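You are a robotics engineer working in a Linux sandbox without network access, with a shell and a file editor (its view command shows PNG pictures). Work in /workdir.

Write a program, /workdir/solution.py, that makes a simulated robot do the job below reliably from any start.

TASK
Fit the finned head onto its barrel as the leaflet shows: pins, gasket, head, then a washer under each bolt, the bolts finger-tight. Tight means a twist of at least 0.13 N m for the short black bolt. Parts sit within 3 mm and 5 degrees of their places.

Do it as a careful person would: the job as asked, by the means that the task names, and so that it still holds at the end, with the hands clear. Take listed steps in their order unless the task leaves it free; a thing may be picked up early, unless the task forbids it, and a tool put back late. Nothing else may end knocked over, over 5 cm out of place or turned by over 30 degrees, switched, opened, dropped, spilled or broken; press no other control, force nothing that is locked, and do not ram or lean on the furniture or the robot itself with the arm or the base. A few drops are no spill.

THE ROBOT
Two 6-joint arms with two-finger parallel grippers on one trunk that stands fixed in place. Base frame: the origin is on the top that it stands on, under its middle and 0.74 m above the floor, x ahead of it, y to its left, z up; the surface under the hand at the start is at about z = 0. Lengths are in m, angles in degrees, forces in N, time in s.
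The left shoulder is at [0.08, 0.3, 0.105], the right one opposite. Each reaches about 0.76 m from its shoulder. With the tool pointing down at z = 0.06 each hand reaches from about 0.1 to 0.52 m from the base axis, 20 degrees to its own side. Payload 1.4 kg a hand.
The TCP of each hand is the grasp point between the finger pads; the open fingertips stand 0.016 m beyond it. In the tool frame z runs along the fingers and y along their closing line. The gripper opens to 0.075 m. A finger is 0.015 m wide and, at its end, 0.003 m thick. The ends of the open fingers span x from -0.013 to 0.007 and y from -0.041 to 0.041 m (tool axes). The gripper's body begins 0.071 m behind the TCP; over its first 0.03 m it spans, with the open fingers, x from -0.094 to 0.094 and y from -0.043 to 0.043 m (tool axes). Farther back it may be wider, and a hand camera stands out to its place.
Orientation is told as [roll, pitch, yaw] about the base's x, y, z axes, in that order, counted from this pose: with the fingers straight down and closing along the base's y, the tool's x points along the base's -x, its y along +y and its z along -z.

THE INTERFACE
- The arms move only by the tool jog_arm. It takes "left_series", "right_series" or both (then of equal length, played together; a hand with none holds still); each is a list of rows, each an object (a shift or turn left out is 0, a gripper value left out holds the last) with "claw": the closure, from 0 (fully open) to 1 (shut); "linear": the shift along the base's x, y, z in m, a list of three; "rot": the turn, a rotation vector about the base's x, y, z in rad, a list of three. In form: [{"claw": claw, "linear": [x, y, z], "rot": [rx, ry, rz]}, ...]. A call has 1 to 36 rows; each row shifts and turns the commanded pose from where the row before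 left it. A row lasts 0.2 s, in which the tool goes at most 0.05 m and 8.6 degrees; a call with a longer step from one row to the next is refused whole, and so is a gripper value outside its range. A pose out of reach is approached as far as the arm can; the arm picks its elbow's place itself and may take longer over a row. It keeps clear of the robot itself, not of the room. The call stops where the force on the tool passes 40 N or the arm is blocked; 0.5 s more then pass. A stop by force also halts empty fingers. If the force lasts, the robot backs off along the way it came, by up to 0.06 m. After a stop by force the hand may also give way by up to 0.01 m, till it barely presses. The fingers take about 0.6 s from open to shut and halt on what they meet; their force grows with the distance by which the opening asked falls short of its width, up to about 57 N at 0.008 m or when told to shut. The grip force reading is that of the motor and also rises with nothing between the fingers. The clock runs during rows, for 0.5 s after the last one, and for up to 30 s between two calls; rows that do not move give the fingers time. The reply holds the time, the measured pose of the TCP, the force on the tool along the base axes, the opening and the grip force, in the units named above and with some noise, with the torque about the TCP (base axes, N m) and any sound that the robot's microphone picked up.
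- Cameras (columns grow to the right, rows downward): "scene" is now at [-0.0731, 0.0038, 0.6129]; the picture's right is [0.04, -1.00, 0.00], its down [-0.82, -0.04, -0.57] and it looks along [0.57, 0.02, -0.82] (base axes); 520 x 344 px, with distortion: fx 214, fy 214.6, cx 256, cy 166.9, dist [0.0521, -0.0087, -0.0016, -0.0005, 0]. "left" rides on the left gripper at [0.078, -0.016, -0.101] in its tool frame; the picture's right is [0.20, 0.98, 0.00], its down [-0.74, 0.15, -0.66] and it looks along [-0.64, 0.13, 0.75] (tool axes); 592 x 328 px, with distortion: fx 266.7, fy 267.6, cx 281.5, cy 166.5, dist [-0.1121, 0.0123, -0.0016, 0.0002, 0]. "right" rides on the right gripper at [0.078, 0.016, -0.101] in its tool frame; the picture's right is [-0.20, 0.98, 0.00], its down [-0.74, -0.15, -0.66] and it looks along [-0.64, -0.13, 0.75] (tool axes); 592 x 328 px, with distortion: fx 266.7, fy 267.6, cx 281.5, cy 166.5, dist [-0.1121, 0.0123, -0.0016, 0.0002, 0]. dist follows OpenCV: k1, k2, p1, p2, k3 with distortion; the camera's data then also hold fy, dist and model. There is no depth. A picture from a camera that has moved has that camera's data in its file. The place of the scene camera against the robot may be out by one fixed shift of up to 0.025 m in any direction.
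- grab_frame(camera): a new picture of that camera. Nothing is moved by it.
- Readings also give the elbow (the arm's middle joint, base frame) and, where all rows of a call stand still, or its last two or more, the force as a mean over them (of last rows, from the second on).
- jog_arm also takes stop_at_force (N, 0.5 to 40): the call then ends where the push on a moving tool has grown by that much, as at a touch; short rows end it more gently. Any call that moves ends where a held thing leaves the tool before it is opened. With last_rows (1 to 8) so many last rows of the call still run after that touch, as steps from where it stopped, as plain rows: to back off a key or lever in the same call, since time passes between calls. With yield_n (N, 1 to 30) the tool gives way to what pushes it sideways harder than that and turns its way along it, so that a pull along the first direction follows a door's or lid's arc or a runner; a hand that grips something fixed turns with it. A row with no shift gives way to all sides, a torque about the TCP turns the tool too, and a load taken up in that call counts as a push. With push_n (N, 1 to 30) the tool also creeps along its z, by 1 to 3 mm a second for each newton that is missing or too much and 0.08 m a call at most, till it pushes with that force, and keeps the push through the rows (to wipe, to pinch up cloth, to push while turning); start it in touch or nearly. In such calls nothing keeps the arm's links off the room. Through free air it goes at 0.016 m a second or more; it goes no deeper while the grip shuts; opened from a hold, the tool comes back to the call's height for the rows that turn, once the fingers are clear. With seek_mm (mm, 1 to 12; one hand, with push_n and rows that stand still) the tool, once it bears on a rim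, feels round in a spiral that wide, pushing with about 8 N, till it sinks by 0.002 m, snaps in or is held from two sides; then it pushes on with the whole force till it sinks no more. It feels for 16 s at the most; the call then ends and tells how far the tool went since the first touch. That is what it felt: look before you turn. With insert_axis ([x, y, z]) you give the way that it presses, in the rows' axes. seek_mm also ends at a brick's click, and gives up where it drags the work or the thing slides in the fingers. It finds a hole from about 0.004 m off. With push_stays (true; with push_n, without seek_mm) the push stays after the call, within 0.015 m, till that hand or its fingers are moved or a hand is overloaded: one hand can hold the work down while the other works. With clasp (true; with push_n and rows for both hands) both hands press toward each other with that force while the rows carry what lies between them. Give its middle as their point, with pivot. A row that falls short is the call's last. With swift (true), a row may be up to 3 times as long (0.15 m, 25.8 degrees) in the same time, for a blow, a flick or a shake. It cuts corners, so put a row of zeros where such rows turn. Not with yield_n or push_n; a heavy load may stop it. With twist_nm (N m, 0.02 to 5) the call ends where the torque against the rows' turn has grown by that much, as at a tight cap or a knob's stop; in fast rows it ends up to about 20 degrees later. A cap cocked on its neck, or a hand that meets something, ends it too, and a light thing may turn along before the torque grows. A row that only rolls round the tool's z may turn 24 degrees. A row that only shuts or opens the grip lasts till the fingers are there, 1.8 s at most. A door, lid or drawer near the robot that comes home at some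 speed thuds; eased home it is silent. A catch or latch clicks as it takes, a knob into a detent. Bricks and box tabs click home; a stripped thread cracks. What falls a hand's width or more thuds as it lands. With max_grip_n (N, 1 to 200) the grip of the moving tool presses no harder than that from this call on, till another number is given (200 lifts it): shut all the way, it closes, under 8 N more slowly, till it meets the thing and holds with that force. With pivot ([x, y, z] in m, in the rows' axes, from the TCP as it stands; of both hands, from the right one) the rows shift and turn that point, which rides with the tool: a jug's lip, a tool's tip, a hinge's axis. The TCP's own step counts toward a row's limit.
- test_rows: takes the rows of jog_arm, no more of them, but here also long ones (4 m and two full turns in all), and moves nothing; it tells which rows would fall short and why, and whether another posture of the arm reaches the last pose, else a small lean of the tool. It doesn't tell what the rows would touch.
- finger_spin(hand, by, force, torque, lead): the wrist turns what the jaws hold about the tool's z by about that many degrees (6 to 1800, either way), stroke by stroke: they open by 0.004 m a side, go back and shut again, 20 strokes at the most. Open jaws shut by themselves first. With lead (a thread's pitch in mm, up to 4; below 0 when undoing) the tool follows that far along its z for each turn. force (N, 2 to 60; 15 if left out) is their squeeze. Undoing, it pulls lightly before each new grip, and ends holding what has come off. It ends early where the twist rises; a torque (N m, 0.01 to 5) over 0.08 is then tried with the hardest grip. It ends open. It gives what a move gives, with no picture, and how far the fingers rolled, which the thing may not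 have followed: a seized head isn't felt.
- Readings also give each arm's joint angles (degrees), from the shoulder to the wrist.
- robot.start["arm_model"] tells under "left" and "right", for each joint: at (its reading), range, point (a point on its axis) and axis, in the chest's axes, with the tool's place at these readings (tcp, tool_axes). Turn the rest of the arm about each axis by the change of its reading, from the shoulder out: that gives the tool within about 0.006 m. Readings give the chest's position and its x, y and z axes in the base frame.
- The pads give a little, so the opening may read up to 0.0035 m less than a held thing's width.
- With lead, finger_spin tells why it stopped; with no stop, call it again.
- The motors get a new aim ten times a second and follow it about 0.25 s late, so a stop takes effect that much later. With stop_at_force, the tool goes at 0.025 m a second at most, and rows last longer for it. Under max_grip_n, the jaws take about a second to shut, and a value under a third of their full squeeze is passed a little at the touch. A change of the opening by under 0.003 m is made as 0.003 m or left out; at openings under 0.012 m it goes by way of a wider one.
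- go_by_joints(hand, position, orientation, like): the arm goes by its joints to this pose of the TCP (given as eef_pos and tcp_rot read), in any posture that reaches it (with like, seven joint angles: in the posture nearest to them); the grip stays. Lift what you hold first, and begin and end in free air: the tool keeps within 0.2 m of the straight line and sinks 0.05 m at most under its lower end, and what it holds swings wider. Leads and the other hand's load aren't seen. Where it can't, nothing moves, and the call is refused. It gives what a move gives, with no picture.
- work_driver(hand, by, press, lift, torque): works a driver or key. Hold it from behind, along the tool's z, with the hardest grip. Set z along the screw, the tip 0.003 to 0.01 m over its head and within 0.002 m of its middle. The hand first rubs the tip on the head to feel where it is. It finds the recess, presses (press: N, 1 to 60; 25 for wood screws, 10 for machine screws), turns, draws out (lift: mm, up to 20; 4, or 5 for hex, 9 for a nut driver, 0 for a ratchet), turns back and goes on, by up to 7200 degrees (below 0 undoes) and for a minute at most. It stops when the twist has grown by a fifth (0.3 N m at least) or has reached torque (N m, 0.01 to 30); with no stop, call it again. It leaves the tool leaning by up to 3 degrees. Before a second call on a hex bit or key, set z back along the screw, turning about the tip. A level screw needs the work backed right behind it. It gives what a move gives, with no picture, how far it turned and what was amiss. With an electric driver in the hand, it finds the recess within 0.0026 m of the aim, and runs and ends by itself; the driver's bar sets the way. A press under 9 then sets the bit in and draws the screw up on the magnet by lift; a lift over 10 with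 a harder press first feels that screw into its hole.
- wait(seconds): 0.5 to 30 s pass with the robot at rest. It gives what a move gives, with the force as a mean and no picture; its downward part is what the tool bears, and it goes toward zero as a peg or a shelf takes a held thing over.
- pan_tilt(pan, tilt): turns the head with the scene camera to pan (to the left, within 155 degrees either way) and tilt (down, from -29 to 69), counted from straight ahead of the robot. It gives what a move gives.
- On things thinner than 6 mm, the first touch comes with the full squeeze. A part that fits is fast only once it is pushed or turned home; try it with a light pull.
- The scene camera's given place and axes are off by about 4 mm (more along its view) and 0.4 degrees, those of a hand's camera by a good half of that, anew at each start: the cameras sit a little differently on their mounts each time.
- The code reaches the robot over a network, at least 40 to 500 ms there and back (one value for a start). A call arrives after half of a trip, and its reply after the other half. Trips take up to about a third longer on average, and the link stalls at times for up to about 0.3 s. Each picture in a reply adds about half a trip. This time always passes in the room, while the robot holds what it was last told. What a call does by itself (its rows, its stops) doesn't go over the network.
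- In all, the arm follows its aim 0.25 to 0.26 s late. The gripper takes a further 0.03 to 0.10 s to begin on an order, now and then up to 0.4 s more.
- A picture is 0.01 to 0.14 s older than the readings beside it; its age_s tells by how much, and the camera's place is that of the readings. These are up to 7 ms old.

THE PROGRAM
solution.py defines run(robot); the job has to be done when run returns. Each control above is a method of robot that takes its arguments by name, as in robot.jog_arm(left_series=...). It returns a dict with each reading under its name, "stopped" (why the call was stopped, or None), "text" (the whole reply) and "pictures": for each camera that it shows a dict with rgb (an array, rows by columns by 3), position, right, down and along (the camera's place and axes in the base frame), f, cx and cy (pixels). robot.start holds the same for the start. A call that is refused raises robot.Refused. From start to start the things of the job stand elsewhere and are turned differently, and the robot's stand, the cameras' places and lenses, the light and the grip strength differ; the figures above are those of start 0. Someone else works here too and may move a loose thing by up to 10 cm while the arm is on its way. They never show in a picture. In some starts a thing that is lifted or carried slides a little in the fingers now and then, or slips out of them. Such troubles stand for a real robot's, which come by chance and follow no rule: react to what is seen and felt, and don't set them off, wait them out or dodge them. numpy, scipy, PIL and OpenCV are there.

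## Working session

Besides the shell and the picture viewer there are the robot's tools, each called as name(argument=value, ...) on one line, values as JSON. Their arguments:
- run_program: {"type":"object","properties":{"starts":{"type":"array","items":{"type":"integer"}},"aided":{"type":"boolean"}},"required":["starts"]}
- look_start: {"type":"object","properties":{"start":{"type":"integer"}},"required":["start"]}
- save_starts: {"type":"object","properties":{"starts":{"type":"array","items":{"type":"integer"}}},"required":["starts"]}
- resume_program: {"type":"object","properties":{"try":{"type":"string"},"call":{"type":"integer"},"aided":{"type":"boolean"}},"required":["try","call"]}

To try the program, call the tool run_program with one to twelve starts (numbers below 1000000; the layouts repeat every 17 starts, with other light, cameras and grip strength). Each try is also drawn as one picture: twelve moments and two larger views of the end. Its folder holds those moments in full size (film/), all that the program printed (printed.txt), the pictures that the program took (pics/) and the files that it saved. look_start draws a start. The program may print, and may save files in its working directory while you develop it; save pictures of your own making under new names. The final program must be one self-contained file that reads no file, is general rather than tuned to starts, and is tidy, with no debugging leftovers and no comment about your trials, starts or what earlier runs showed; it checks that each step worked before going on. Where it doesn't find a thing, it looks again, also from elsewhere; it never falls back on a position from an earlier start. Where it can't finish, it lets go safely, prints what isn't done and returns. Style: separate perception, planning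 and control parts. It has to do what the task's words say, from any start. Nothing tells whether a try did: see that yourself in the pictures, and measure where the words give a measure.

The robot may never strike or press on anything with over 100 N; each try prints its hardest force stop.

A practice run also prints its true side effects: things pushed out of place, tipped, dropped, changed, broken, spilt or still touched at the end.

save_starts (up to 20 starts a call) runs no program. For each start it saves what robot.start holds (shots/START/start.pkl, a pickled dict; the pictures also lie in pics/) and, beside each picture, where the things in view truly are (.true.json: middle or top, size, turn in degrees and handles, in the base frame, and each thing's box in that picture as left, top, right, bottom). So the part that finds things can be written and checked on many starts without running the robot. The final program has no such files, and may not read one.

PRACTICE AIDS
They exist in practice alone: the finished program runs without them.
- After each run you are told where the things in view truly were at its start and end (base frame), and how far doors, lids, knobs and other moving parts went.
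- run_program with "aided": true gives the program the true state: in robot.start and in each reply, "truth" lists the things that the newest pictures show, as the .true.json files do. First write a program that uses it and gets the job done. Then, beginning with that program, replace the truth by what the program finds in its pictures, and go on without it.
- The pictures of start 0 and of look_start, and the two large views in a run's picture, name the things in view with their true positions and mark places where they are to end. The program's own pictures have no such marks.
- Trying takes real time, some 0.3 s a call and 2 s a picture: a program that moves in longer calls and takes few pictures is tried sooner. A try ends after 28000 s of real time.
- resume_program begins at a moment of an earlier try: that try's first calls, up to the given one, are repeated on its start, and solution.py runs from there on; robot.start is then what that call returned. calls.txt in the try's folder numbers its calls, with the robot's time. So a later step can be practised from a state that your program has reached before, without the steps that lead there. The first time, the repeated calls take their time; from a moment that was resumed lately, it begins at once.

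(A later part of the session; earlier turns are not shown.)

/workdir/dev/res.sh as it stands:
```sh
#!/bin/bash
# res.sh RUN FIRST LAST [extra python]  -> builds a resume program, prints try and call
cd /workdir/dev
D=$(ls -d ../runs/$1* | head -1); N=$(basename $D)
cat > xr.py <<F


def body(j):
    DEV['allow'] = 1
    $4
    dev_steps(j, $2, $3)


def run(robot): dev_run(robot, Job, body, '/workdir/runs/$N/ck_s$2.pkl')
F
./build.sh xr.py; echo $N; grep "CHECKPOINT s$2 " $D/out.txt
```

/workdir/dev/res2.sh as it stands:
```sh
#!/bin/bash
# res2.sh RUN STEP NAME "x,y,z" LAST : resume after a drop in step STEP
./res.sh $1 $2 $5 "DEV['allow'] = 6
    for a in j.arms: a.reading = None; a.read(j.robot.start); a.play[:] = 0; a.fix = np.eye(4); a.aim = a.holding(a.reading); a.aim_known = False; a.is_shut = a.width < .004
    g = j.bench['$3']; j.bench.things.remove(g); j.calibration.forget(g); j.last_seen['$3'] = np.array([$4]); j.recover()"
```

```bash
cd /workdir/dev; cat m/f_grip.py; cat xlib.py
```

```text
# ---------------------------------------------------------------- planning: grips

PAD = np.array([(x, 0, z) for z in np.arange(3, 15.5, 0.5) for x in np.arange(6, -16, -0.5)
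                if z < 14.4 + 0.16 * x and x > -6.5 - 0.88 * (13.5 - z)]) * MM
HOVER, SPIN_OPENING, DETOUR_COST = 0.06, 0.031, 1.5
# Leans of a hand along a rod that lies, each with the point of the pads that is at the rod's axis.
SIDE_LEANS = [(0, 0, 0.011), (-12, 0, 0.011), (20, 0.002, 0.011), (34, 0.0036, 0.0118), (-28, -0.003, 0.0102)]

# Where the parts belong, counted from the barrel; the bolts as they rest before they are turned.
HEAD_TOP = GASKET_THICKNESS + BOSS_HEIGHT
TIGHT_BOLT_Z, LOOSE_BOLT_RISE, THREAD_LEAD = HEAD_TOP + WASHER_THICKNESS - SHANK_LENGTH, 0.0065, 0.0015
SEATS = {"pin": [shift(x, y, -PIN_DEPTH) for x, y in PIN_HOLES],
         "gasket": [shift(0, 0, GASKET_THICKNESS)], "head": [shift(0, 0, GASKET_THICKNESS)],
         "washer": [shift(x, y, HEAD_TOP) for x, y in BOLT_HOLES],
         "bolt": [shift(x, y, TIGHT_BOLT_Z + LOOSE_BOLT_RISE) for x, y in BOLT_HOLES]}
# How high over its seat a part first meets the stack, and how high over it the fingers let go.
FITTING = {"pin": (0.012, 0.0), "gasket": (0.012, 0.005), "head": (0.01, 0.0), "washer": (0.0, 0.001),
           "bolt": (0.0385, 0.008)}


class Grip:
    """A way to hold a part: the hand's pose in the part's frame, its opening before, the width after, and a cost.

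    In a tight spot the open hand may come down aside or askew; the fingers then draw the part into line as they close.
    """

    def __init__(self, pose, opening, width, cost=0.0, offset=np.eye(4)):
        self.pose, self.opening, self.width, self.cost = pose, opening, width, cost
        self.open_pose = offset @ pose


def pinch(lean, floor, top, depth=1.0):
    """The hand leaning on a round part, its fingertips down to a floor and at most a depth past the part's axis."""
    pose, side = tool_pose((0, 0, 0), 0, lean), np.sign(lean)
    pad = place(pose, PAD)
    rise = floor - pad[:, 2].min()
    past = pad[:, 0] * side
    return shift(-side * max(past[pad[:, 2] + rise < top].mean(), past.max() - depth), 0, rise) @ pose


def end_grips(floor, top, opening, width, depths, blind_cost):
    """Grips on a rod's upper end; with the hand leaning backward, its camera looks along the rod and misses the tip."""
    upright_grips = [Grip(pinch(lean, floor, top), opening, width, abs(lean - 22) / 60) for lean in (5, 15, 25, 35)]
    return upright_grips + [Grip(pinch(lean, floor, top, depth), opening, width, cost + 0.4 * k) for k, depth in enumerate(depths)
                            for lean, cost in ((44, 0.5), (52, 0.6), (60, 0.9), (-36, blind_cost), (-45, blind_cost))]


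def side_grips(name, places, opening, width):
    """Grips across a rod that lies, good only for laying it down elsewhere."""
    def is_free(pose, gap_width):
        fingers = place(pose, np.vstack(both_fingers(FINGER_SKIN, gap_width)))
        return min(block.distance(fingers).min() for block in Thing(name, np.eye(4)).blocks()) > 0
    grips = []
    for (k, s), heading, (lean, x, z) in itertools.product(enumerate(places), (0, 180), SIDE_LEANS):
        pose = shift(0, 0, s) @ turn(1, -90) @ tool_pose((0, 0, 0), heading, lean) @ shift(-x, 0, -z)
        if is_free(pose, width + 0.003):
            cost = k / 10 + abs(lean) / 100 + 0.8 * (abs(lean) > 20)
            grips.append(Grip(pose, opening, width, cost))
            grips += [Grip(pose, opening, width, cost + 1.2, shift(0, aside)) for aside in (-0.0035, 0.0035)]
            skewed = [Grip(pose, opening + wider, width, cost + 1.5 + abs(skew) / 25, shift(0, 0, s) @ turn(0, skew) @ shift(0, 0, -s))
                      for skew, wider in ((-22, 0.008), (22, 0.008), (-42, 0.02), (42, 0.02))]
            grips += [grip for grip in skewed if k < 3 and is_free(grip.open_pose, grip.opening - 0.004)]
    return grips


def length_grips(length):
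    """Grips on both ends of a rod that lies, for where its sides can't be got at."""
    return [Grip(shift(0, 0, length / 2) @ turn(1, -90) @ tool_pose((0, 0, 0), heading, lean) @ shift(-x, 0, -z),
                 length + 0.012, length - 0.001, 0.8 + lean / 80)
            for heading in (90, 270) for lean, x, z in ((0, 0, 0.011), (20, 0.002, 0.012), (40, 0.0042, 0.0127))]


# Where the fingers take the gasket, one in its bore and one outside: the place, the width there and the hand's heading.
GASKET_HOLDS = [(x, y, width, heading + half_turn) for half_turn in (0, 180)
                for x, y, width, heading in ((0.0414, -0.003, 0.028, 90), (-0.0414, -0.003, 0.028, 90), (0, 0.0394, 0.024, 0))]
# For a gasket that lies flat on something, which the fingertips touch before they close.
FLAT_GRIPS = [Grip(upright(x, y, 0, heading) @ pinch(lean, -0.0008, 0.001), 0.043, width, 2 + abs(lean) / 20)
              for lean in (-6, 4, 14, 24) for x, y, width, heading in GASKET_HOLDS]
GRIPS = {"pin": end_grips(0.0135, PIN_LENGTH, 0.02, 0.0085, (0.0038,), 1.2),
         "bolt": end_grips(0.049, BOLT_LENGTH, 0.028, 0.0177, (0.008, 0.006), 4.5),
         "washer": [Grip(pinch(lean, floor, WASHER_THICKNESS), 0.032, 0.022, cost + lean / 25)
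                    for lean in (0, 8, 16, 24, 32) for floor, cost in ((-0.0013, 0), (0.0012, 0.8))],
         "gasket": [Grip(tool_pose((x, y, -0.001), heading, lean) @ shift(0.002, 0, -0.0095), 0.043, width, abs(lean - 12) / 60)
                    for lean in (0, 10, 20, 30) for x, y, width, heading in GASKET_HOLDS] + FLAT_GRIPS,
         "head": [Grip(tool_pose((0, 0, 0.046), heading, lean) @ shift(*-PINCH), 0.044, 0.0274, abs(lean - 22) / 60)
                  for lean in (5, 15, 25, 33) for heading in range(0, 360, 15)]}
DETOUR_GRIPS = {"head": GRIPS["head"], "gasket": GRIPS["gasket"],
                "washer": GRIPS["washer"] + [Grip(pinch(lean, 0.0007, WASHER_THICKNESS), 0.032, 0.022, 2.5) for lean in (42, 52)],
                "pin": side_grips("pin", (0.012,), 0.019, 0.0085) + length_grips(PIN_LENGTH) + GRIPS["pin"][4:],
                "bolt": side_grips("bolt", (0.029, 0.022, 0.015, 0.008), 0.018, 0.008) + side_grips("bolt", (0.056,), 0.028, 0.0177)
                + length_grips(BOLT_LENGTH) + GRIPS["bolt"][4:]}


def like_poses(name, pose):
    """The poses in which a part looks the same."""
    if name in FRONTS:
        return [pose]
    ends = [np.eye(4)] if name == "bolt" else [np.eye(4), shift(0, 0, BODIES[name][0][3]) @ turn(1, 180)]
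    return [pose @ end @ turn(2, spin) for end in ends for spin in range(0, 360, 10)]


class Transfer:
    """A plan for one arm to take a part with a grip and to set it down: on its seat or, as a detour, at a rest."""

    def __init__(self, arm, grip, start, goal, cost, rest=None):
        self.arm, self.grip, self.start, self.goal, self.cost = arm, grip, start, goal, cost
        self.rest, self.held = rest, inv(grip.pose)


class GripPlanner:
    """Chooses how an arm takes and sets down a part among the given obstacles."""

    def __init__(self, arm, name, seat, blocks, failed=()):
        self.arm, self.name, self.seat, self.blocks, self.failed = arm, name, seat, blocks, failed
        self.rooms, self.settings = {}, {}

    def cost(self, grip):
        """A grip costs more once it has gone wrong, and a little more once anything has with this arm."""
        return grip.cost + sum(0.25 + 0.5 * (plan.grip is grip) for plan in self.failed if plan.arm is self.arm)

    def easiest(self, grip, poses, lift, raised=0.0):
        """The cost of the easiest of a part's poses for a grip, and that pose."""
        if grip.opening not in self.rooms:
            self.rooms[grip.opening] = Room(self.arm.kin, self.blocks, grip.opening)
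        room, best = self.rooms[grip.opening], (np.inf, None)
        for pose in poses:
            hand = shift(0, 0, raised) @ pose @ (grip.pose if raised else grip.open_pose)
            if hand[2, 2] < -0.45 and abs(hand[2, 1]) < 0.37 or self.name == "gasket" and hand[2, 2] < -0.3:
                cost = room.strain(hand, lift) + 5 * hand[2, 1] ** 2
                cost += 2 * sum(norm(gap(hand, plan.start @ plan.grip.open_pose) / spread(10, 15)) < 1 for plan in self.failed)
                if cost < best[0]:
                    eye = place(shift(0, 0, 0.03) @ hand, self.arm.kin.mount[:3, 3])
                    cost += 1.5 * (1 - in_sight(eye, place(pose, CORES.get(self.name, [Z * 0.05])) + 0.004 * Z,
                                                self.blocks).mean()) * (raised == 0)
                best = min(best, (cost, pose), key=lambda b: b[0])
        return best

    def taking(self, grip, pose):
        return self.easiest(grip, like_poses(self.name, pose), HOVER)

    def setting(self, grip):
        if grip not in self.settings:
            entry, release = FITTING[self.name]
            self.settings[grip] = self.easiest(grip, like_poses(self.name, self.seat)[:36], entry - release + 0.03, release + 0.003)
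        return self.settings[grip]

    def transfer(self, start, limit):
        """The cheapest plan to bring the part from a pose to its seat, if one costs less than a limit."""
        best = None
        for cost, grip in sorted(((self.cost(grip), grip) for grip in GRIPS[self.name]), key=lambda g: g[0]):
            take, first = self.taking(grip, start) if cost < limit else (np.inf, None)
            put, last = self.setting(grip) if cost + take < limit else (np.inf, None)
            if cost + take + put < limit:
                limit = cost + take + put
                best = Transfer(self.arm, grip, first, last, limit)
        return best

    def free_spots(self, other_arm=None, count=8):
        """Flat places with room round them, the handiest for this arm and the one that follows first."""
        spots = box_corners(np.arange(0.16, 0.47, 0.02), np.arange(-0.38, 0.39, 0.02), [0])
        ground = [block for block in self.blocks if block.top < 0.01]
        levels = heights(ground, spots[:, None] + ring(0, 0.017 if self.name == "washer" else 0.04, 8))
        spots[:, 2] = levels.max(1)
        room = np.min([block.distance(spots + 0.008 * Z) for block in self.blocks if block not in ground], 0)
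        stretch = np.max([np.abs(norm(spots - arm.kin.base, axis=1) - 0.29) for arm in (self.arm, other_arm or self.arm)], 0)
        merit = (np.minimum(room, 0.065) - 0.12 * stretch + 0.005 * (spots[:, 2] > 0)
                 - (np.ptp(levels, axis=1) > 0.001) - (room < 0.04) - (stretch > 0.17))
        for _ in range(count):
            if merit.max() > -0.5:
                spot = spots[merit.argmax()]
                merit[norm(spots - spot, axis=1) < 0.05] = -1
                yield spot, ground

    def rests(self, start, home, other_arm):
        """Groups of poses to lay a part down in: a plate where it lies level or lay at first, a small part on a free spot."""
        if self.name in FRONTS:
            for level in [start, home] if angle_between(start[:3, 2], Z) < 3 else [home]:
                near = [block for block in self.blocks if block.top > level[2, 3] + 0.001]
                for rest in (level @ turn(2, yaw) for yaw in (0, 90, -90, 60, -60, 120, -120, 30, -30, 150, -150, 180)):
                    body = skin(Thing(self.name, rest).blocks()[0].corners(), 0.01)
                    if min(block.distance(body).min() for block in near) > 0.003:
                        yield [rest]
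        else:
            yaws = np.arange(0, 360, 20.0)
            for spot, ground in self.free_spots(other_arm):
                yield lying(self.name, ground, np.tile(spot, (len(yaws), 1)), yaws) if self.name in KEELS else [shift(*spot)]

    def laying(self, grip, rest):
        poses = [rest, rest @ turn(2, 180)] if lies(rest) else like_poses(self.name, rest)[:36]
        return self.easiest(grip, poses, HOVER, 0.002)

    def first_holds(self, start, limit, count):
        """The cheapest ways to take a part for a detour: their costs, the part's poses and the grips."""
        takings = []
        for grip in sorted(DETOUR_GRIPS[self.name], key=self.cost):
            cost = DETOUR_COST + self.cost(grip)
            take, first = self.taking(grip, start) if cost < limit else (np.inf, None)
            if cost + take < limit:
                takings = sorted(takings + [(cost + take, first, grip)], key=lambda taking: taking[0])[:count]
                limit = takings[-1][0] if len(takings) == count else limit
        return takings

    def detour(self, start, home, onward_planner, limit):
        """The cheapest plan to lay a part down so that the next planner's arm can take it as its seat needs."""
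        least = min(onward_planner.cost(grip) + onward_planner.setting(grip)[0] for grip in GRIPS[self.name])
        takings, best = self.first_holds(start, limit - least, 40 if self.name in FRONTS else 8), None
        for rests in self.rests(start, home, onward_planner.arm) if takings else []:
            for rest in rests:
                onward = onward_planner.transfer(rest, min(limit - takings[0][0], least + 3))
                for take, first, grip in takings if onward else []:
                    put, last = self.laying(grip, rest) if take + onward.cost < limit else (np.inf, None)
                    if take + put + onward.cost < limit:
                        limit = take + put + onward.cost
                        best = Transfer(self.arm, grip, first, last, limit, rest)
            if best and best.cost < takings[0][0] + least + 1.2:
                break
        return best


def spinning(kin, blocks, top):
    """The cost, the lean and the first and last heading of the best strokes for turning a bolt with its top here."""
    room, headings, best = Room(kin, blocks, SPIN_OPENING), azimuth(kin, top) + np.arange(105, -106, -15), (np.inf,)
    for lean in (6, 13, 20, 27, 34, 41):
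        strains = [room.strain(spin_pose(top, heading, lean), 0.03) for heading in headings]
        for steps in (8, 12):
            for k in range(len(headings) - steps):
                cost = max(strains[k:k + steps + 1]) + lean / 30 + 0.3 * (steps == 8)
                best = min(best, (cost, lean, headings[k], headings[k + steps]))
    return best


def spin_pose(top, heading, lean):
    return upright(*top, heading) @ pinch(lean, -0.008, 0)


class XJob:
    def __init__(s, robot):
        s.robot = robot; s.arms = {k: Arm(robot, k) for k in ('left', 'right')}
        s.cal = Calibration([a.kin for a in s.arms.values()]); s.marks = {}
        b, g, h = tr(s, 'barrel')[0], tr(s, 'head gasket')[0], tr(s, 'cylinder head')[0]
        for n, p in (('barrel', upright(*b['centre'][:2], DECK_Z, b['yaw'])), ('gasket', upright(*g['centre'][:2], GASKET_Z, g['yaw']) @ shift(0, 0.011, 0)),
                     ('head', upright(*h['centre'][:2], BOARD_Z, h['yaw']))):
            s.marks[n] = Landmark(n, p); s.marks[n].leeway = np.array([.0005, .0005, .0003, .008])
        s.things = {}
        s.remember()

    def remember(s):
        for n in set(o['name'] for o in s.robot.truth):
            L = [o for o in s.robot.truth if o['name'] == n and 'yaw' in o]
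            if len(L) >= len(s.things.get(n, [])): s.things[n] = L

    def blocks(s, arm, skip=()):
        other = [a for a in s.arms.values() if a is not arm][0]
        B = [TABLE, MAST] + arm_blocks(other.kin, other.q)
        b = s.marks['barrel'].pose
        B += [Block.on(b, 0, 0, -0.09, 0, 0.06, 0.056), Block.on(b, 0, 0, -0.09, -0.075, 0.085, 0.072)]
        if 'gasket' not in skip: B.append(Block.on(s.marks['gasket'].pose, 0, -0.011, -0.016, 0, 0.056, 0.063))
        if 'head' not in skip: B += [Block.on(s.marks['head'].pose, 0, 0, 0, 0.030, 0.056, 0.052), Block.on(s.marks['head'].pose, 0, 0, 0, 0.056, 0.014, 0.014)]
        for n, L in s.things.items():
            for o in L:
                if any(o is k for k in skip) or n in skip: continue
                P = upright(*o['centre'][:2], 0, o['yaw'])
                if n == 'leaflet': B.append(Block(P @ shift(0, 0, 0.133) @ turn(0, -25), (0.21, 0.05, 0.14)))
                elif 'board' in n:
                    B.append(Block.on(P, 0, 0, 0, 0.008, o['size'][0] / 2, o['size'][1] / 2))
                    if 'bolt' in n: B += [Block.on(P, 0, 0.075, 0, 0.038, 0.1, 0.014)] + [Block.on(P, x, -0.021, 0, 0.016, 0.004, 0.06) for x in (0.0555, 0.1055)]
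                elif n in ('locating pin', 'short black bolt', 'thick washer'):
                    r = 0.03 if o['tilt'] > 30 else o['size'][0] / 2
                    B.append(Block.on(P, 0, 0, 0, o['centre'][2] + (0.012 if o['tilt'] > 30 else o['size'][2] / 2), r, r))
        return B

    def room(s, arm, skip=(), width=None, load=None):
        return Room(arm.kin, s.blocks(arm, skip), arm.width if width is None else width, load)

    def go(s, arm, q, skip=(), load=None, **k):
        arm.travel(s.room(arm, skip, load=load).route(arm.reading, q), **k)

    def sight(s, arm, name, pic=None, add=True):
        pic = pic or arm.picture(); m = s.marks[name]
        fit = locate(pic, [m.pose], SHAPES[name])
        say(s, arm.side, name, 'score %.2f shown %.2f' % (fit.score, fit.shown), untwist(inv(m.pose) @ fit.pose) / U6)
        if fit.score > 0.6 and add: s.cal.add(arm.kin, arm.q, m, pic, fit); pic.pose = arm.pose @ arm.kin.mount
        return fit, pic

    def calibrate(s, arm, name, count, room_needed):
        m = s.marks[name]; rng = np.random.default_rng(1); kin = arm.kin
        point = place(m.pose, (0, 0, 0.03 if name == 'head' else 0)); az = np.arctan2(*(point - kin.base)[1::-1]) / DEG
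        for k in range(count):
            room = s.room(arm); C = []
            for _ in range(250):
                P = looking_at(kin, point, az + rng.uniform(-80, 80), rng.uniform(-10, 35), rng.uniform(-25, 25), rng.uniform(0.16, 0.25), rng.uniform(-15, 0))
                q = kin.solve(P, 4)
                if q is None or (P @ kin.mount)[2, 2] > -0.5: continue
                C.append((s.cal.gain(kin, q, m) - 0.004 * np.abs(q - arm.q).max() - (0.03 * norm(q[4:] - (90, 0)) if k == 0 else 0), q))
            q = next(q for g, q in sorted(C, key=lambda c: -c[0]) if room.round_all(q) > room_needed - 1e-6)
            s.go(arm, q); s.sight(arm, name)

    def park(s, arm):
        s.go(arm, np.array([-25, -5, 75, 80, 90, 0.]))

    def best(s, arm, point, tilts, skip=(), width=0.03, at=(0, 0, 0.010), headings=None, up=(0.03,), load=None):
        kin = arm.kin; room = s.room(arm, skip, width, load); az = np.arctan2(*(np.array(point) - kin.base)[1::-1]) / DEG; C = []
        for t in tilts:
            for h in (az + np.arange(-110, 111, 10) if headings is None else headings):
                P = tool_pose(point, h, t) @ shift(*-np.array(at)); q = kin.solve(P, 4)
                if q is None or any(kin.solve(shift(0, 0, u) @ P, 3) is None for u in up): continue
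                f, b = room.round_hand(P); c = min(f + 0.004, b - 0.004, room.round_arm(q), 0.012)
                C.append((c - 2e-5 * abs(wrap(h - az)) - 1e-4 * abs(t - tilts[0]), h, t, P, f, b))
        c = max(C, key=lambda c: c[0]); say(s, 'best', arm.side, 'head %.0f az %.0f tilt %.0f room %.1f %.1f' % (c[1], az, c[2], c[4] * 1e3, c[5] * 1e3), kin.solve(c[3]))
        return c[3]

    def st(s, arm, tag, goal=None):
        r = arm.reply
        say(s, tag, arm.side, arm.pose[:3, 3] * 1e3, *(() if goal is None else ('err', gap(goal, arm.pose) / U6)), 'F', arm.force, 'T', arm.torque, 'w', arm.width, r[arm.side + '_gripper_force'])
        extra = [l for l in r['text'].split('\n') if not l.startswith(('left_', 'right_', 'time_s', 'chest', 'head pan', 'left joints', 'right joints'))]
        if extra: print('      |', ' '.join(extra))

    def watch(s, arm, point, avoid=(), heading=None, dist=0.17, tilt=25):
        kin = arm.kin; room = s.room(arm); room.blocks += list(avoid); az = np.arctan2(*(np.array(point) - kin.base)[1::-1]) / DEG; C = []
        for d in (dist, dist + 0.03, dist + 0.06, dist + 0.1):
            for h in np.arange(-60, 61, 15):
                for t in (tilt, tilt - 15, tilt + 10):
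                    q = kin.solve(looking_at(kin, point, az + h, t, 0, d, -10), 4)
                    if q is not None and room.round_all(q) > 0.035: C.append((d + 3e-4 * abs(wrap(az + h - (az if heading is None else heading))) + 3e-4 * abs(t - tilt), q))
        s.go(arm, min(C, key=lambda c: c[0])[1])

    def show(s, *names):
        for n in names: say(s, n, *[(o['centre'], o['yaw'], o['tilt']) for o in tr(s, n)])

    def align(s, arm, goal, tol=0.5, at=PINCH, **k):
        n = s.robot.n; e0 = gap(goal, arm.pose) / U6; ok = arm.settle(goal, at, tol, **k)
        say(s, 'aligned', ok, s.robot.n - n, 'from', e0, 'to', (place(arm.pose, at) - place(goal, at)) * 1e3, gap(goal, arm.pose)[3:] / DEG, 'kick', arm.extra_kick.ravel().round(1))

    def sink(s, arm, mm, force=10):
        p = arm.pose; arm.lower(mm * MM); s.st(arm, 'sunk', p)

    def pick(s, arm, P, width, skip=(), up=0.03, force=200):
        s.go(arm, arm.kin.solve(shift(0, 0, up) @ P), width=width); arm.picture()
        arm.slide(P); s.align(arm, P, 1.0, height_slack=1.0); arm.picture(); arm.grip(0, force); s.st(arm, 'grip', P); arm.picture()

    def inhand(s, arm, name, held, pic=None):
        pic = pic or arm.picture(); fit = locate(pic, [arm.pose @ held], SHAPES[name], 24); new = inv(arm.pose) @ fit.pose
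        say(s, 'inhand', name, 'score %.2f shown %.2f' % (fit.score, fit.shown), untwist(inv(held) @ new) / U6); return new


def apex_pose(point, h, t, below):
    """wedge apex so far below the point, contact window centred"""
    P = tool_pose((0, 0, 0), h, t); apex = place(P, (0.006, 0, 0.0153)); d = np.array([np.cos(h * DEG), np.sin(h * DEG), 0])
    off = 0.5 * (min(below / np.tan((t + 10) * DEG), 0.0125) - below * np.tan(t * DEG))
    return shift(*(np.array(point) - apex - Z * below - d * off)) @ P
```

```bash
cd /workdir/dev; sed -n 100,150p ../runs/058_start177/out.txt | cut -c1-220; ./res2.sh 058_start177 3 head "0.26,0.0,0.15" 4
```

```text
[232 544s c52] PLAN head right cost 0.5  at [ 182.6  -127.03   35.77] tilt 15 -> 15
[235 557s c52]    look head score 0.87 shown 0.87 [-0.88 -1.65 -0.48  0.21  0.03  0.3 ]
[237 560s c52]    look head score 0.79 shown 0.89 [ 0.12 -0.17 -0.22  0.17 -0.25  0.12]
[243 571s c52]    at grip [ 0.31  0.26  0.11 -0.21  0.15  0.58] F [-0.3  0.1 -0.3]
[244 573s c52]    gripped 0.0273
[247 582s c54]    view merit 1.55 sight [ 0.23 -0.17 -0.16]
[248 582s c54] INJECT drop head share 0.74
   [stop] 249 jog_arm INJECTED: the held thing left the tool
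trying again, because the arm INJECTED: the held thing left the tool
   at [('persist', 2844), ('fit_part', 2763), ('fit_in', 2634), ('go', 2030), ('travel', 1878), ('run_through', 1864)]
[257 606s c55]    view merit 2.77 sight [ 0.09 -0.14 -0.13]
[259 613s c56]    view merit 4.71 sight [ 0.11  0.08 -0.14]
[259 613s c56]    inspect head score 0.14 shown 0.97 [-0.11  0.7  -0.98  0.52 -0.01  0.28] {vs true [ 10.9 107.4  42. ] tilt 59}
[280 664s c63]    register 3 140 score 0.60 [ 0.35  0.87 -1.06 -0.39  0.03 -0.09]
[280 664s c63]    register 3 422 score 0.51 [-0.55 -0.6  -0.91  0.12 -0.16  0.12]
[280 664s c77]    aslant 0.81 0.70 paint 0.99 tilt 59.3 [265.73 -11.18  64.09] {vs true [-0.6  0.   1.5] tilt 59}
[282 682s c78] barrel score 0.42 shown 0.96 [-0.34  1.3  -3.45  0.14  0.61  0.01]
trying again, because no grip reaches the head
   at [('persist', 2844), ('fit_part', 2762), ('fetch', 2499), ('plan', 2381)]
[288 698s c80]    register 3 145 score 0.60 [-0.37 -0.39  0.47 -0.1   0.11  0.  ]
[288 698s c80]    register 3 95 score 0.64 [ 0.24  0.   -0.01 -0.08 -0.09 -0.04]
[288 698s c92]    aslant 0.82 0.54 paint 0.98 tilt 59.0 [265.24 -11.83  63.17] {vs true [-0.5  0.3  0.7] tilt 59}
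[290 714s c93] barrel score 0.50 shown 1.00 [ 0.42 -0.25 -2.1   0.33  0.29  0.26]
trying again, because no grip reaches the head
   at [('persist', 2844), ('fit_part', 2762), ('fetch', 2499), ('plan', 2381)]
[296 729s c95]    register 3 210 score 0.62 [ 0.55 -0.19 -0.46 -0.19 -0.25 -0.15]
[296 729s c95]    register 3 619 score 0.57 [-1.19 -0.5   0.34  0.2   0.06  0.22]
[311 771s c107]    register 3 204 score 0.66 [-0.65  0.   -0.29  0.04  0.09  0.15]
[311 771s c107]    register 3 127 score 0.66 [-2.29  0.4  -0.93 -0.11 -0.19  0.34]
[311 771s c115]    aslant 0.40 0.44 paint 0.77 tilt 64.0 [271.56  -8.3   76.15] {vs true [ 4.9  2.5 11.5] tilt 59}
[317 793s c116]    register 3 93 score 0.64 [-2.15 -1.21 -3.23 -0.28  0.37 -0.09]
[317 793s c125]    aslant 0.69 0.69 paint 0.98 tilt 58.7 [265.37 -11.22  63.42] {vs true [-0.1  0.7  1.1] tilt 59}
[319 807s c126] barrel score 0.39 shown 0.79 [ 0.46  0.71 -3.74 -0.33  0.35  0.49]
[319 807s c127] PLAN head right cost 3.8 detour at [263.01 -34.86  77.62] tilt 55 -> 5
[321 815s c127]    look head score 0.76 shown 0.59 [ 0.69  1.38  1.    1.25 -0.88  0.25]
[323 818s c127]    register 3 230 score 0.28 [ 3.03 -0.09 -8.36 -0.06 -0.13  0.03]
[323 818s c127]    look head score 0.74 shown 0.72 [-0.07 -0.02 -0.05 -0.16 -0.   -0.01]
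[327 826s c127]    at grip [-0.06  0.16  0.73  0.07  0.24  0.19] F [ 0.3  0.8 -0.1]
[328 828s c127]    gripped 0.0273
[331 836s c127]    register 3 126 score 0.54 [ 1.03 -0.47  0.57 -0.14 -0.01  0.08]
[338 852s c127] PLAN head left cost 0.2  at [ 182.24 -129.97   35.81] tilt 25 -> 25
[341 865s c128]    look head score 0.77 shown 0.83 [ 0.01  0.61 -0.38 -0.12  0.11 -0.38]
[343 868s c128]    look head score 0.74 shown 0.88 [ 0.01 -0.03  0.07 -0.17 -0.17 -0.15]
[347 875s c128]    at grip [ 0.46 -0.46  0.52 -0.36  0.39 -0.8 ] F [ 0.2  0.6 -0.4]
[348 877s c128]    gripped 0.0273
[349 880s c130]    waiting [ 40.92 -19.18 105.51  71.42  76.43 -26.23]
[352 896s c132]    register 1 252 score 0.77 [11.63  0.66 12.84  0.57  0.15 -2.03]
[352 896s c132]    view merit 1.16 sight [-0.07  0.27 -0.05]
[355 899s c132]    own fit 0.68 0.84 [ 0.56  0.31  0.22  0.56 -0.23  0.84]
[355 899s c132]    measure head score 0.29 shown 0.61 [ 0.24 -0.17 -0.49 -0.03  0.12 -0.06] {vs true [ 0.1 -1.3  1.5] tilt 1}
[362 908s c132]    own fit 0.68 0.84 [-0.   -0.09  0.01 -0.1   0.04  0.04]
058_start177
[232 544s c51] CHECKPOINT s3 call 232
```

resume_program(try="058_start177", call=249, aided=true)

```text
start 177: the program ran to its end; ended at 866 s after 77 calls; force stops 0; side effects: none; picture: runs/059_start177/film.png
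truly, at the start (base frame, m): finned cylinder barrel middle [0.277, 0.073, 0.045], turned 18.0 degrees; locating pin middle [0.185, 0.234, 0.02], turned 34.0 degrees; locating pin middle [0.328, 0.415, 0.012], turned -12.0 degrees; copper head gasket middle [0.269, 0.339, 0.023], turned -90.0 degrees; finned cylinder head middle [0.187, -0.126, 0.036], turned 117.0 degrees; thick washer middle [0.213, -0.247, 0.018], turned -90.0 degrees; thick washer middle [0.213, -0.297, 0.018], turned -90.0 degrees; thick washer middle [0.273, -0.247, 0.018], turned -90.0 degrees; thick washer middle [0.273, -0.297, 0.018], turned -90.0 degrees; short black bolt middle [0.308, -0.094, 0.016], turned 76.0 degrees; short black bolt middle [0.404, -0.102, 0.008], turned 161.0 degrees; short black bolt middle [0.343, -0.216, 0.037], turned -90.0 degrees; short black bolt middle [0.264, -0.346, 0.008], turned -44.0 degrees; gasket board middle [0.268, 0.304, 0.011], turned -90.0 degrees; bolt board middle [0.268, -0.191, 0.019], turned -90.0 degrees; leaflet middle [0.521, 0.027, 0.133], turned -87.0 degrees
truly, at the end (base frame, m): finned cylinder barrel middle [0.277, 0.073, 0.045], turned 18.0 degrees; locating pin middle [0.239, 0.052, 0.09], turned -25.0 degrees; locating pin middle [0.32, 0.079, 0.09], turned -56.0 degrees; copper head gasket middle [0.292, 0.062, 0.102], turned 16.0 degrees; finned cylinder head middle [0.266, -0.034, 0.077], turned 17.0 degrees; thick washer middle [0.213, -0.247, 0.018], turned -90.0 degrees; thick washer middle [0.213, -0.297, 0.018], turned -90.0 degrees; thick washer middle [0.273, -0.247, 0.018], turned -90.0 degrees; thick washer middle [0.273, -0.297, 0.018], turned -90.0 degrees; short black bolt middle [0.308, -0.094, 0.016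], turned 76.0 degrees; short black bolt middle [0.404, -0.102, 0.008], turned 161.0 degrees; short black bolt middle [0.343, -0.216, 0.037], turned -90.0 degrees; short black bolt middle [0.264, -0.346, 0.008], turned -44.0 degrees; bolt board middle [0.268, -0.191, 0.019], turned -90.0 degrees; gasket board middle [0.268, 0.304, 0.011], turned -90.0 degrees; leaflet middle [0.521, 0.027, 0.133], turned -87.0 degrees
```

```bash
cd /workdir/dev; cut -c1-200 ../runs/059_start177/out.txt
```

```text
[233 592s c1] ===== 3 head 0
[243 618s c2]    register 3 348 score 0.47 [ 0.93 -0.39 -0.69 -0.07  0.19  0.09]
[243 618s c10]    aslant 0.64 0.62 paint 0.98 tilt 59.4 [265.94 -10.51  64.82] {vs true [-0.4  0.7  2.2] tilt 59}
[246 639s c10] barrel score 0.41 shown 0.78 [-0.15  0.73 -3.49 -0.5   0.22  0.38]
trying again, because no grip reaches the head
   at [('persist', 2845), ('fit_part', 2763), ('fetch', 2500), ('plan', 2382)]
[252 655s c22]    aslant 0.76 0.57 paint 0.99 tilt 59.4 [266.27 -10.56  63.61] {vs true [0.  0.4 1. ] tilt 59}
[254 671s c23] barrel score 0.32 shown 0.67 [-0.06 -0.32 -3.15 -0.28  0.03  0.52]
trying again, because no grip reaches the head
   at [('persist', 2845), ('fit_part', 2763), ('fetch', 2500), ('plan', 2382)]
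[260 688s c24]    register 3 141 score 0.63 [0.26 0.03 0.17 0.05 0.02 0.02]
[260 688s c36]    aslant 0.80 0.79 paint 0.99 tilt 59.1 [266.1  -10.14  63.  ] {vs true [-0.2  0.5  0.5] tilt 59}
[262 706s c37] barrel score 0.49 shown 1.00 [ 0.46  0.67 -2.29  0.4   0.04  0.25]
trying again, because no grip reaches the head
   at [('persist', 2845), ('fit_part', 2763), ('fetch', 2500), ('plan', 2382)]
[283 764s c51]    register 3 97 score 0.65 [-0.06  0.17  0.24 -0.23 -0.21 -0.01]
[283 764s c51]    register 3 446 score 0.38 [ 0.56 -0.5  -2.62  0.22 -0.14  0.12]
[283 764s c62]    aslant 0.79 0.70 paint 0.99 tilt 59.1 [266.48 -10.    62.95] {vs true [-0.1  0.5  0.4] tilt 59}
[285 780s c63] barrel score 0.43 shown 1.00 [-0.24  0.31 -2.6   0.32  0.34  0.36]
trying again, because no grip reaches the head
   at [('persist', 2845), ('fit_part', 2763), ('fetch', 2500), ('plan', 2382)]
[291 794s c74]    aslant 0.83 0.69 paint 0.99 tilt 59.4 [266.69 -10.57  64.4 ] {vs true [-0.1 -0.3  1.7] tilt 59}
[293 808s c75] barrel score 0.64 shown 1.00 [ 0.38 -0.56 -1.92  0.16  0.27 -0.04]
trying again, because no grip reaches the head
   at [('persist', 2845), ('fit_part', 2763), ('fetch', 2500), ('plan', 2382)]
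[299 820s c86]    aslant 0.83 0.50 paint 0.98 tilt 58.9 [266.47 -10.17  63.25] {vs true [-0.1  0.3  0.9] tilt 59}
[301 834s c87] barrel score 0.62 shown 1.00 [ 1.36  0.19 -1.79  0.17 -0.02  0.  ]
trying again, because no grip reaches the head
   at [('persist', 2845), ('fit_part', 2763), ('fetch', 2500), ('plan', 2382)]
[307 848s c88]    register 3 137 score 0.65 [ 0.01 -0.22 -0.13  0.   -0.   -0.03]
[307 848s c100]    aslant 0.85 0.78 paint 0.99 tilt 59.2 [266.74 -10.04  63.43] {vs true [0.1 0.4 1. ] tilt 59}
[309 865s c100] barrel score 0.67 shown 1.00 [-0.24 -0.05 -1.32 -0.08 -0.12 -0.08]
trying again, because no grip reaches the head
   at [('persist', 2845), ('fit_part', 2763), ('fetch', 2500), ('plan', 2382)]
Traceback (most recent call last):
  File "solution.py", line 2845, in persist
    return step(*arguments)
  File "solution.py", line 2763, in fit_part
    plan = self.fetch(name, self.aim_for(name, hole), tried)
  File "solution.py", line 2500, in fetch
    part, plan = self.plan(name, seat, tried)
                 ~~~~~~~~~^^^^^^^^^^^^^^^^^^^
  File "solution.py", line 2382, in plan
    raise Trouble(f"no grip reaches the {name}")
<run_path>.Trouble: no grip reaches the head

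During handling of the above exception, another exception occurred:

Traceback (most recent call last):
  File "solution.py", line 2946, in dev_run
    try: body(job)
         ~~~~^^^^^
  File "solution.py", line 3006, in body
    dev_steps(j, 3, 4)
    ~~~~~~~~~^^^^^^^^^
  File "solution.py", line 2997, in dev_steps
    else: j.persist(j.fit_part, n, k, tries=10)
          ~~~~~~~~~^^^^^^^^^^^^^^^^^^^^^^^^^^^^
  File "solution.py", line 2850, in persist
    dev_retry(True)  # DEV
    ~~~~~~~~~^^^^^^
  File "solution.py", line 2971, in dev_retry
    assert DEV['retries'] <= DEV.get('allow', 4), 'too many retries'
           ^^^^^^^^^^^^^^^^^^^^^^^^^^^^^^^^^^^^^
AssertionError: too many retries
[309 865s c101] end; real 302 s
```

View /workdir/runs/059_start177/film.png

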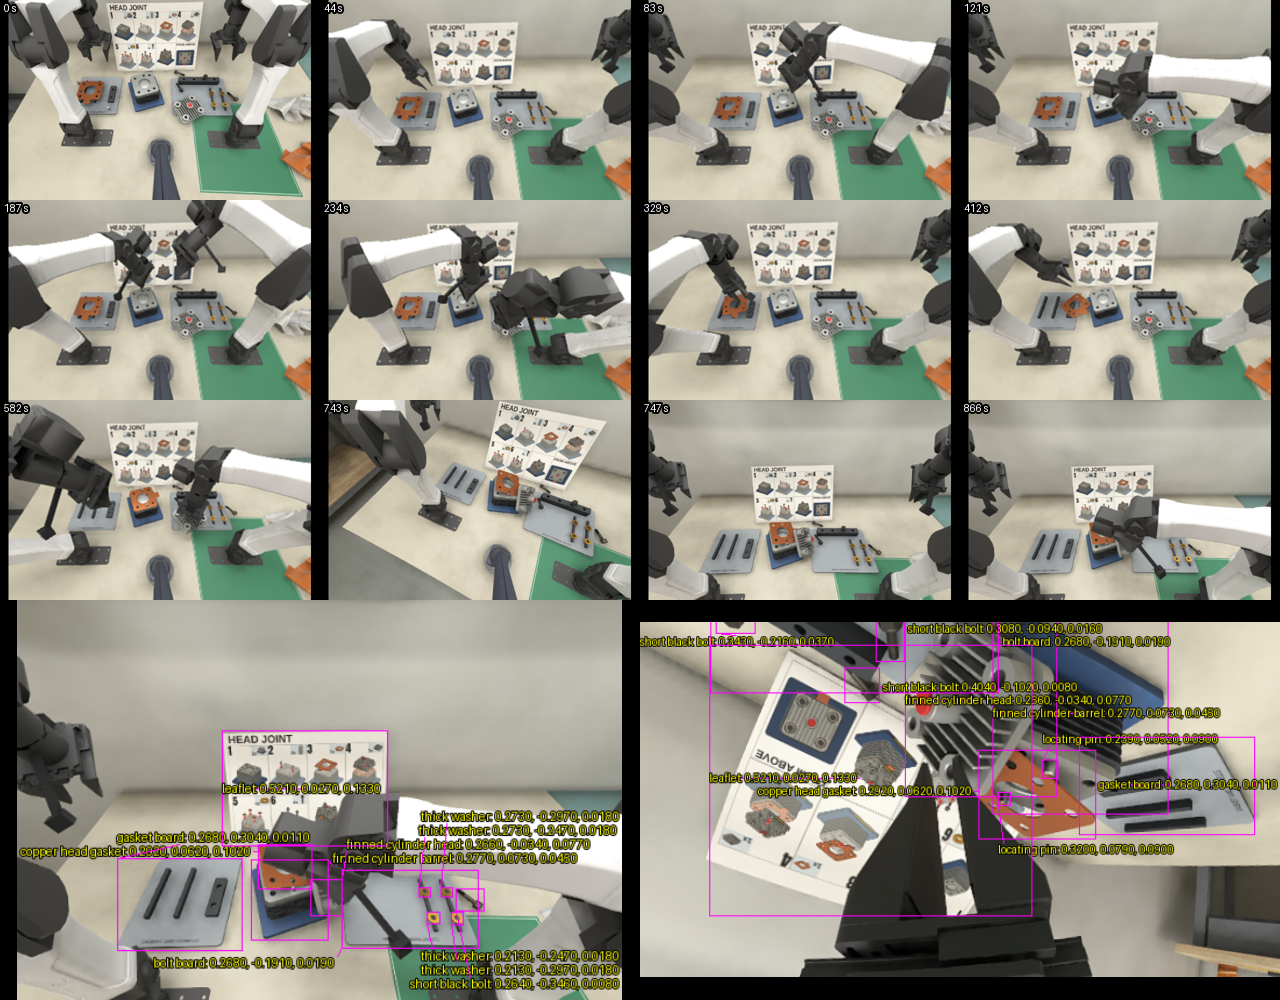

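```bash
cd /workdir/dev; cat m/f_plan.py | sed -n 1,140p; cat p13.py | head -40; sed -n '/def dev_run/,/def dev_steps/p' harness.py | head -90
```

```text
# ---------------------------------------------------------------- planning: room to move

def skin(corners, spacing):
    """Points all over the surface of a convex body."""
    points = []
    for a, b, c in corners[ConvexHull(corners).simplices]:
        n = int(np.ceil(max(norm(a - b), norm(b - c), norm(c - a)) / spacing))
        points += [a + (b - a) * i / n + (c - a) * j / n for i in range(n + 1) for j in range(n + 1 - i)]
    points = np.array(points)
    _, first = np.unique(np.rint(points / (0.8 * spacing)), axis=0, return_index=True)
    return np.vstack([corners, points[first]])


FINGER_SKIN = np.vstack([skin(FINGER_HULLS[0], 0.004), skin(FINGER_HULLS[1], 0.009)])
BODY_SKIN = np.vstack([skin(box_corners((-0.094, 0.008), (-0.043, 0.043), (-0.071, -0.101)), 0.018),
                       skin(box_corners((-0.078, -0.01), (-0.034, 0.034), (-0.101, -0.2)), 0.025),
                       skin(box_corners((0, 0.075), (-0.025, 0.025), (-0.115, -0.135)), 0.025)])
WRIST_SKIN = place(turn(1, 90), np.vstack([ring(z, 0.03, 14) for z in (0.04, 0.055, 0.07, 0.085)] + [ring(0.085, 0.015, 6)]))
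CAMERA_SKIN = skin(box_corners((-0.022, 0.022), (-0.022, 0.022), (-0.025, 0.002)), 0.012)
PARKED = np.array([-25, -5, 75, 80, 90, 0.0])
RANDOM = np.random.default_rng(0)
ARMS_APART = 0.038     # the robot itself stops arms that come too near each other


def arm_blocks(kin, q, width, margin=0.0):
    """An arm from its foot to its hand, as obstacles."""
    frames = kin.true_links(q)
    joints, hand = [f[:3, 3] for f in frames], frames[-1]
    blocks = [Block.rod(kin.base, kin.base + 0.1 * Z, 0.06), Block.rod(joints[1], joints[2], 0.045),
              Block.rod(joints[2], joints[3], 0.055), Block.rod(joints[3], joints[4], 0.045),
              Block.on(hand, 0.008, 0, -0.2, -0.075, 0.105, 0.055),
              Block.on(hand, -0.035, 0, -0.075, -0.035, 0.043, max(width / 2 + 0.026, 0.055)),
              Block.on(hand, -0.02, 0, -0.035, -0.012, 0.027, width / 2 + 0.017),
              Block.on(hand, -0.01, 0, -0.012, 0.003, 0.017, width / 2 + 0.007),
              Block.on(hand, -0.003, 0, 0.003, 0.015, 0.01, width / 2 + 0.004),
              Block.rod(joints[4], place(frames[4], 0.06 * X), 0.03)]
    for block in blocks:
        block.margin = margin
    return blocks


class Room:
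    """Tells how much room an arm has among obstacles, and finds it ways between them."""
    AMPLE = 0.07

    def __init__(self, kin, blocks, width, load=None):
        self.kin, self.blocks, self.load = kin, list(blocks), load
        self.fingers = np.vstack(both_fingers(FINGER_SKIN, width))
        self.body = np.vstack([BODY_SKIN, place(kin.nominal_mount, CAMERA_SKIN)])
        self.inverses, self.halves = np.array([b.inverse for b in self.blocks]), np.array([b.half for b in self.blocks])
        self.margins = np.array([b.margin for b in self.blocks])

    def gaps(self, points, ample=AMPLE):
        """The least distance of these points from each obstacle."""
        middle = points.mean(0)
        beyond = np.abs(self.inverses[:, :3] @ np.r_[middle, 1]) - self.halves
        near = norm(np.maximum(beyond, 0), axis=1) < norm(points - middle, axis=1).max() + ample + self.margins
        return np.array([min(b.distance(points).min() - b.margin, ample) if n else ample for b, n in zip(self.blocks, near)])

    def all_gaps(self, q, ample=AMPLE):
        """The room of fingers, hand, limbs and load at each obstacle, and of the hand at its own arm."""
        frames = self.kin.true_links(q)
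        joints = np.array([f[:3, 3] for f in frames])
        limbs = np.vstack([np.linspace(joints[2], joints[3], 7), joints[4:5]])
        fingers = place(frames[-1], self.fingers)
        body = np.vstack([place(frames[-1], self.body), place(frames[4], WRIST_SKIN)])
        own = [Block.rod(self.kin.base, self.kin.base + 0.1 * Z, 0.06), Block.rod(joints[1], joints[2], 0.045)]
        outreach = place(inv(frames[1]), joints[4])[0] - 0.02     # the wrist keeps off the first joint's axis
        gaps = [self.gaps(fingers, ample), self.gaps(body, ample), self.gaps(limbs, ample + 0.05) - 0.05,
                [min(b.distance(np.vstack([body, fingers[::20]])).min() + 0.01, ample) for b in own], [min(outreach, ample)]]
        if self.load is not None:
            gaps.append(self.gaps(place(frames[-1], self.load), ample))
        return np.concatenate(gaps)

    def round_all(self, q, ample=AMPLE):
        return self.all_gaps(q, ample).min()

    def strain(self, pose, lift):
        """How tight and awkward it is for the hand to come down to a pose; infinite where it can't."""
        fingers = np.minimum(*[self.gaps(place(shift(0, 0, up) @ pose, self.fingers), 0.005) for up in (0, 0.008)])
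        if fingers.min() < -0.0012:
            return np.inf
        q, above = self.kin.solve(pose, 4, 1), self.kin.solve(shift(0, 0, lift) @ pose, 3, 1)
        if q is None or above is None:
            return np.inf
        rest = self.all_gaps(q, 0.02)[len(self.blocks):]
        if rest.min() < 0.004:
            return np.inf
        limits = np.clip(1 - np.minimum(q - LOWER, UPPER - q) / 15, 0, 1)
        awkward = np.array([max(0, q[0] - 60) / 40, min(0, q[1]) / 40, (q[4] - 90) / 82, q[5] / 200])
        return (2 * ((1 - fingers / 0.005) ** 3).sum() + 2 * ((1 - np.minimum(rest, 0.02) / 0.02) ** 2).sum()
                + limits @ limits + awkward @ awkward)

    def passes(self, way, wanted):
        """Whether a way keeps the wanted room, save where one of its ends is tighter."""
        ends = [(self.kin.true(q)[:3, 3], self.all_gaps(q, wanted + 0.003) - 0.002) for q in (way[0], way[-1])]
        for a, b in zip(way, way[1:]):
            count = int(np.abs(b - a).max() / 2.0) + 2
            for share in sorted(np.linspace(0, 1, count), key=lambda s: abs(s - 0.5)):
                q = a + (b - a) * share
                point = self.kin.true(q)[:3, 3]
                least = np.min([gaps + 0.2 * norm(point - end) for end, gaps in ends], 0)
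                if (self.all_gaps(q, wanted + 0.003) < np.minimum(least, wanted)).any():
                    return False
        return True

    def plain_ways(self, start, goal):
        for up, down in sorted(itertools.product((0, 6, 14, 25, 40), repeat=2), key=sum):
            yield [self.lifted(start, up), self.lifted(goal, down)]
        for lift in (0, 10):
            yield [self.lifted(start, lift), np.r_[start[0], PARKED[1:]], np.r_[goal[0], PARKED[1:]], self.lifted(goal, lift)]

    def roundabout_ways(self, start, goal):
        for _ in range(150):
            blend = RANDOM.dirichlet((1, 1, 1), 6)
            via = np.clip((blend * np.c_[start, goal, PARKED]).sum(1) + RANDOM.normal(0, 8, 6), LOWER + 5, UPPER - 5)
            if self.round_all(via) > 0.02:
                yield [self.lifted(start, RANDOM.choice((0, 8))), via, self.lifted(goal, RANDOM.choice((0, 8)))]

    def route(self, start, goal, wanted=0.025, thorough=False):
        """Joint waypoints from start to goal, lifting the arm or going round where the direct way is tight."""
        kinds = [(self.plain_ways, wanted), (self.plain_ways, 0.55 * wanted)]
        kinds += [(self.roundabout_ways, 0.55 * wanted), (self.plain_ways, 0.005), (self.roundabout_ways, 0.005)] * thorough
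        for ways, room in kinds:
            for middle in ways(start, goal):
                way = [start, *middle, goal]
                if self.passes(way, room):
                    return [b for a, b in zip(way, way[1:]) if np.abs(b - a).max() > 0] or [goal]
        raise NoRoom("no free way for the arm")

    @staticmethod
    def lifted(q, angle):
        return np.clip(q - angle * np.array([0, 0.75, 0.25, 0, 0, 0]), np.minimum(LOWER + 3, q), np.maximum(UPPER - 3, q))


# ---------------------------------------------------------------- planning: where to look from

def azimuth(kin, point):
exec(open('off.py').read())
for run,ck,name,n in (('054_start168','s2','gasket',307),('054_start165','s3','head',276),('054_start165','s3','head',305)):
    S={p.n:p for p in shots(run)}
    j=load(run,ck); j.homes={t.name:t.pose for t in j.bench.all('gasket','head')}; p=S[n]; j.bench=bench_at(p); part=j.bench[name]; part.pose=part.pose@turn(2,180)
    t=time.time(); part,plan=j.plan(name,SEATS[name][0],[]); print(time.time()-t, 'rest',plan.rest[:3,3],yaw_of(plan.rest),'home',yaw_of(j.homes[name]),'grip',plan.grip.pose[:3,3]*1e3,yaw_of(plan.grip.pose))
    part.pose=plan.rest; j.plan(name,SEATS[name][0],[])
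def dev_run(robot, make, body, resume=None):
    sys.stdout = open('out.txt', 'w'); t0 = time.time()
    if resume:
        job = DevUnpickler(open(resume, 'rb')).load(); lr = DEV['robot'] = Logged(robot, job.robot); job.robot = lr
        lr.truth = lr.truth or job.dev_truth
        for a in job.arms: a.robot = lr
        job.arms[0].partner, job.arms[1].partner = job.arms[::-1]; job.__dict__.setdefault('turned', [0] * 4); job.__dict__.setdefault('tried', {}); job.__dict__.setdefault('doubts_barrel', False); job.__dict__.setdefault('homes', {t.name: t.pose for t in job.bench.all('gasket', 'head')}); job.posts = {}
        for n in ('pin', 'washer', 'bolt'): job.last_seen.setdefault(n, job.bench['gasket board' if n == 'pin' else 'bolt board'].pose[:3, 3])
        for a in job.arms: a.__dict__.setdefault('is_shut', False); a.__dict__.setdefault('kicked', np.zeros((2, 6), bool))
    else:
        lr = DEV['robot'] = Logged(robot); job = make(lr)
    lr.job = job
    try: body(job)
    except Exception: traceback.print_exc(file=sys.stdout)
    say('end; real %.0f s' % (time.time() - t0))


DEVN = {'pin': 'locating pin', 'washer': 'thick washer', 'bolt': 'short black bolt', 'head': 'finned cylinder head', 'gasket': 'copper head gasket'}
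def dev_miss(part):
    """believed minus true, in mm, with the barrel's own offset taken out"""
    r = DEV['robot']; T = [o for o in r.truth or [] if 'yaw' in o]
    for o in T:
        if o['name'] == 'finned cylinder barrel': DEV['barrel'] = o
    C = [o for o in T if o['name'] == DEVN[part.name]]
    if not C or 'barrel' not in DEV: return ''
    b = DEV['barrel']; W = upright(*b['centre'][:2], DECK_Z, b['yaw']); B = r.job.bench['barrel'].pose
    mid = place(part.pose, {'gasket': (0, -.011, -.001), 'head': (0, 0, .028)}[part.name]) if part.name in FRONTS else part.middle
    mid = place(W @ inv(B), mid) if norm((mid - B[:3, 3])[:2]) < 0.08 else mid + (W - B)[:3, 3]
    o = min(C, key=lambda o: norm(o['centre'] - mid))
    return '{vs true %s tilt %s}' % (((mid - o['centre']) * 1e3).round(1), o['tilt'])


def dev_retry(trace=False):
    if isinstance(sys.exc_info()[1], AssertionError): raise
    if not isinstance(sys.exc_info()[1], Trouble): traceback.print_exc(file=sys.stdout)
    if trace: print('   at', [(f.name, f.lineno) for f in traceback.extract_tb(sys.exc_info()[2])])
    DEV['retries'] = DEV.get('retries', 0) + 1
    assert DEV['retries'] <= DEV.get('allow', 4), 'too many retries'


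def dev_drop(job, k):
    """opens the hand on the way, to practise the recovery"""
    key = next(x for x in k if x.endswith('_series')); arm = job and job.arms[key[0] == 'r']
    if not arm or not arm.part or arm.part.name not in DEV.get('drops', []): return
    way = np.cumsum([norm(r.get('linear', [0, 0])[:2]) for r in k[key]])
    if way[-1] < 0.07 or DEV['rng'].random() > DEV.get('p', 1): return
    DEV['drops'].remove(arm.part.name)
    i = int(np.searchsorted(way, way[-1] * DEV['rng'].uniform(DEV.get('from', 0.15), 0.98)))
    k[key] = [dict(r) for r in k[key][:i + 3]]; k[key][i]['claw'] = max(0.0, 1 - (arm.width + 0.02) / 0.075)
    say('INJECT drop', arm.part.name, 'share %.2f' % (way[i] / way[-1]))
    return key


def dev_fault(name):
    if name in DEV.get('faults', []):
        DEV['faults'].remove(name); raise Trouble('INJECTED fault with ' + name)


STEPS = [(n, k) for n in ('pin', 'gasket', 'head', 'washer', 'bolt') for k in range(len(SEATS[n]))] + [('spin', k) for k in (0, 2, 1, 3)]
def dev_steps(j, first=0, last=99):
```

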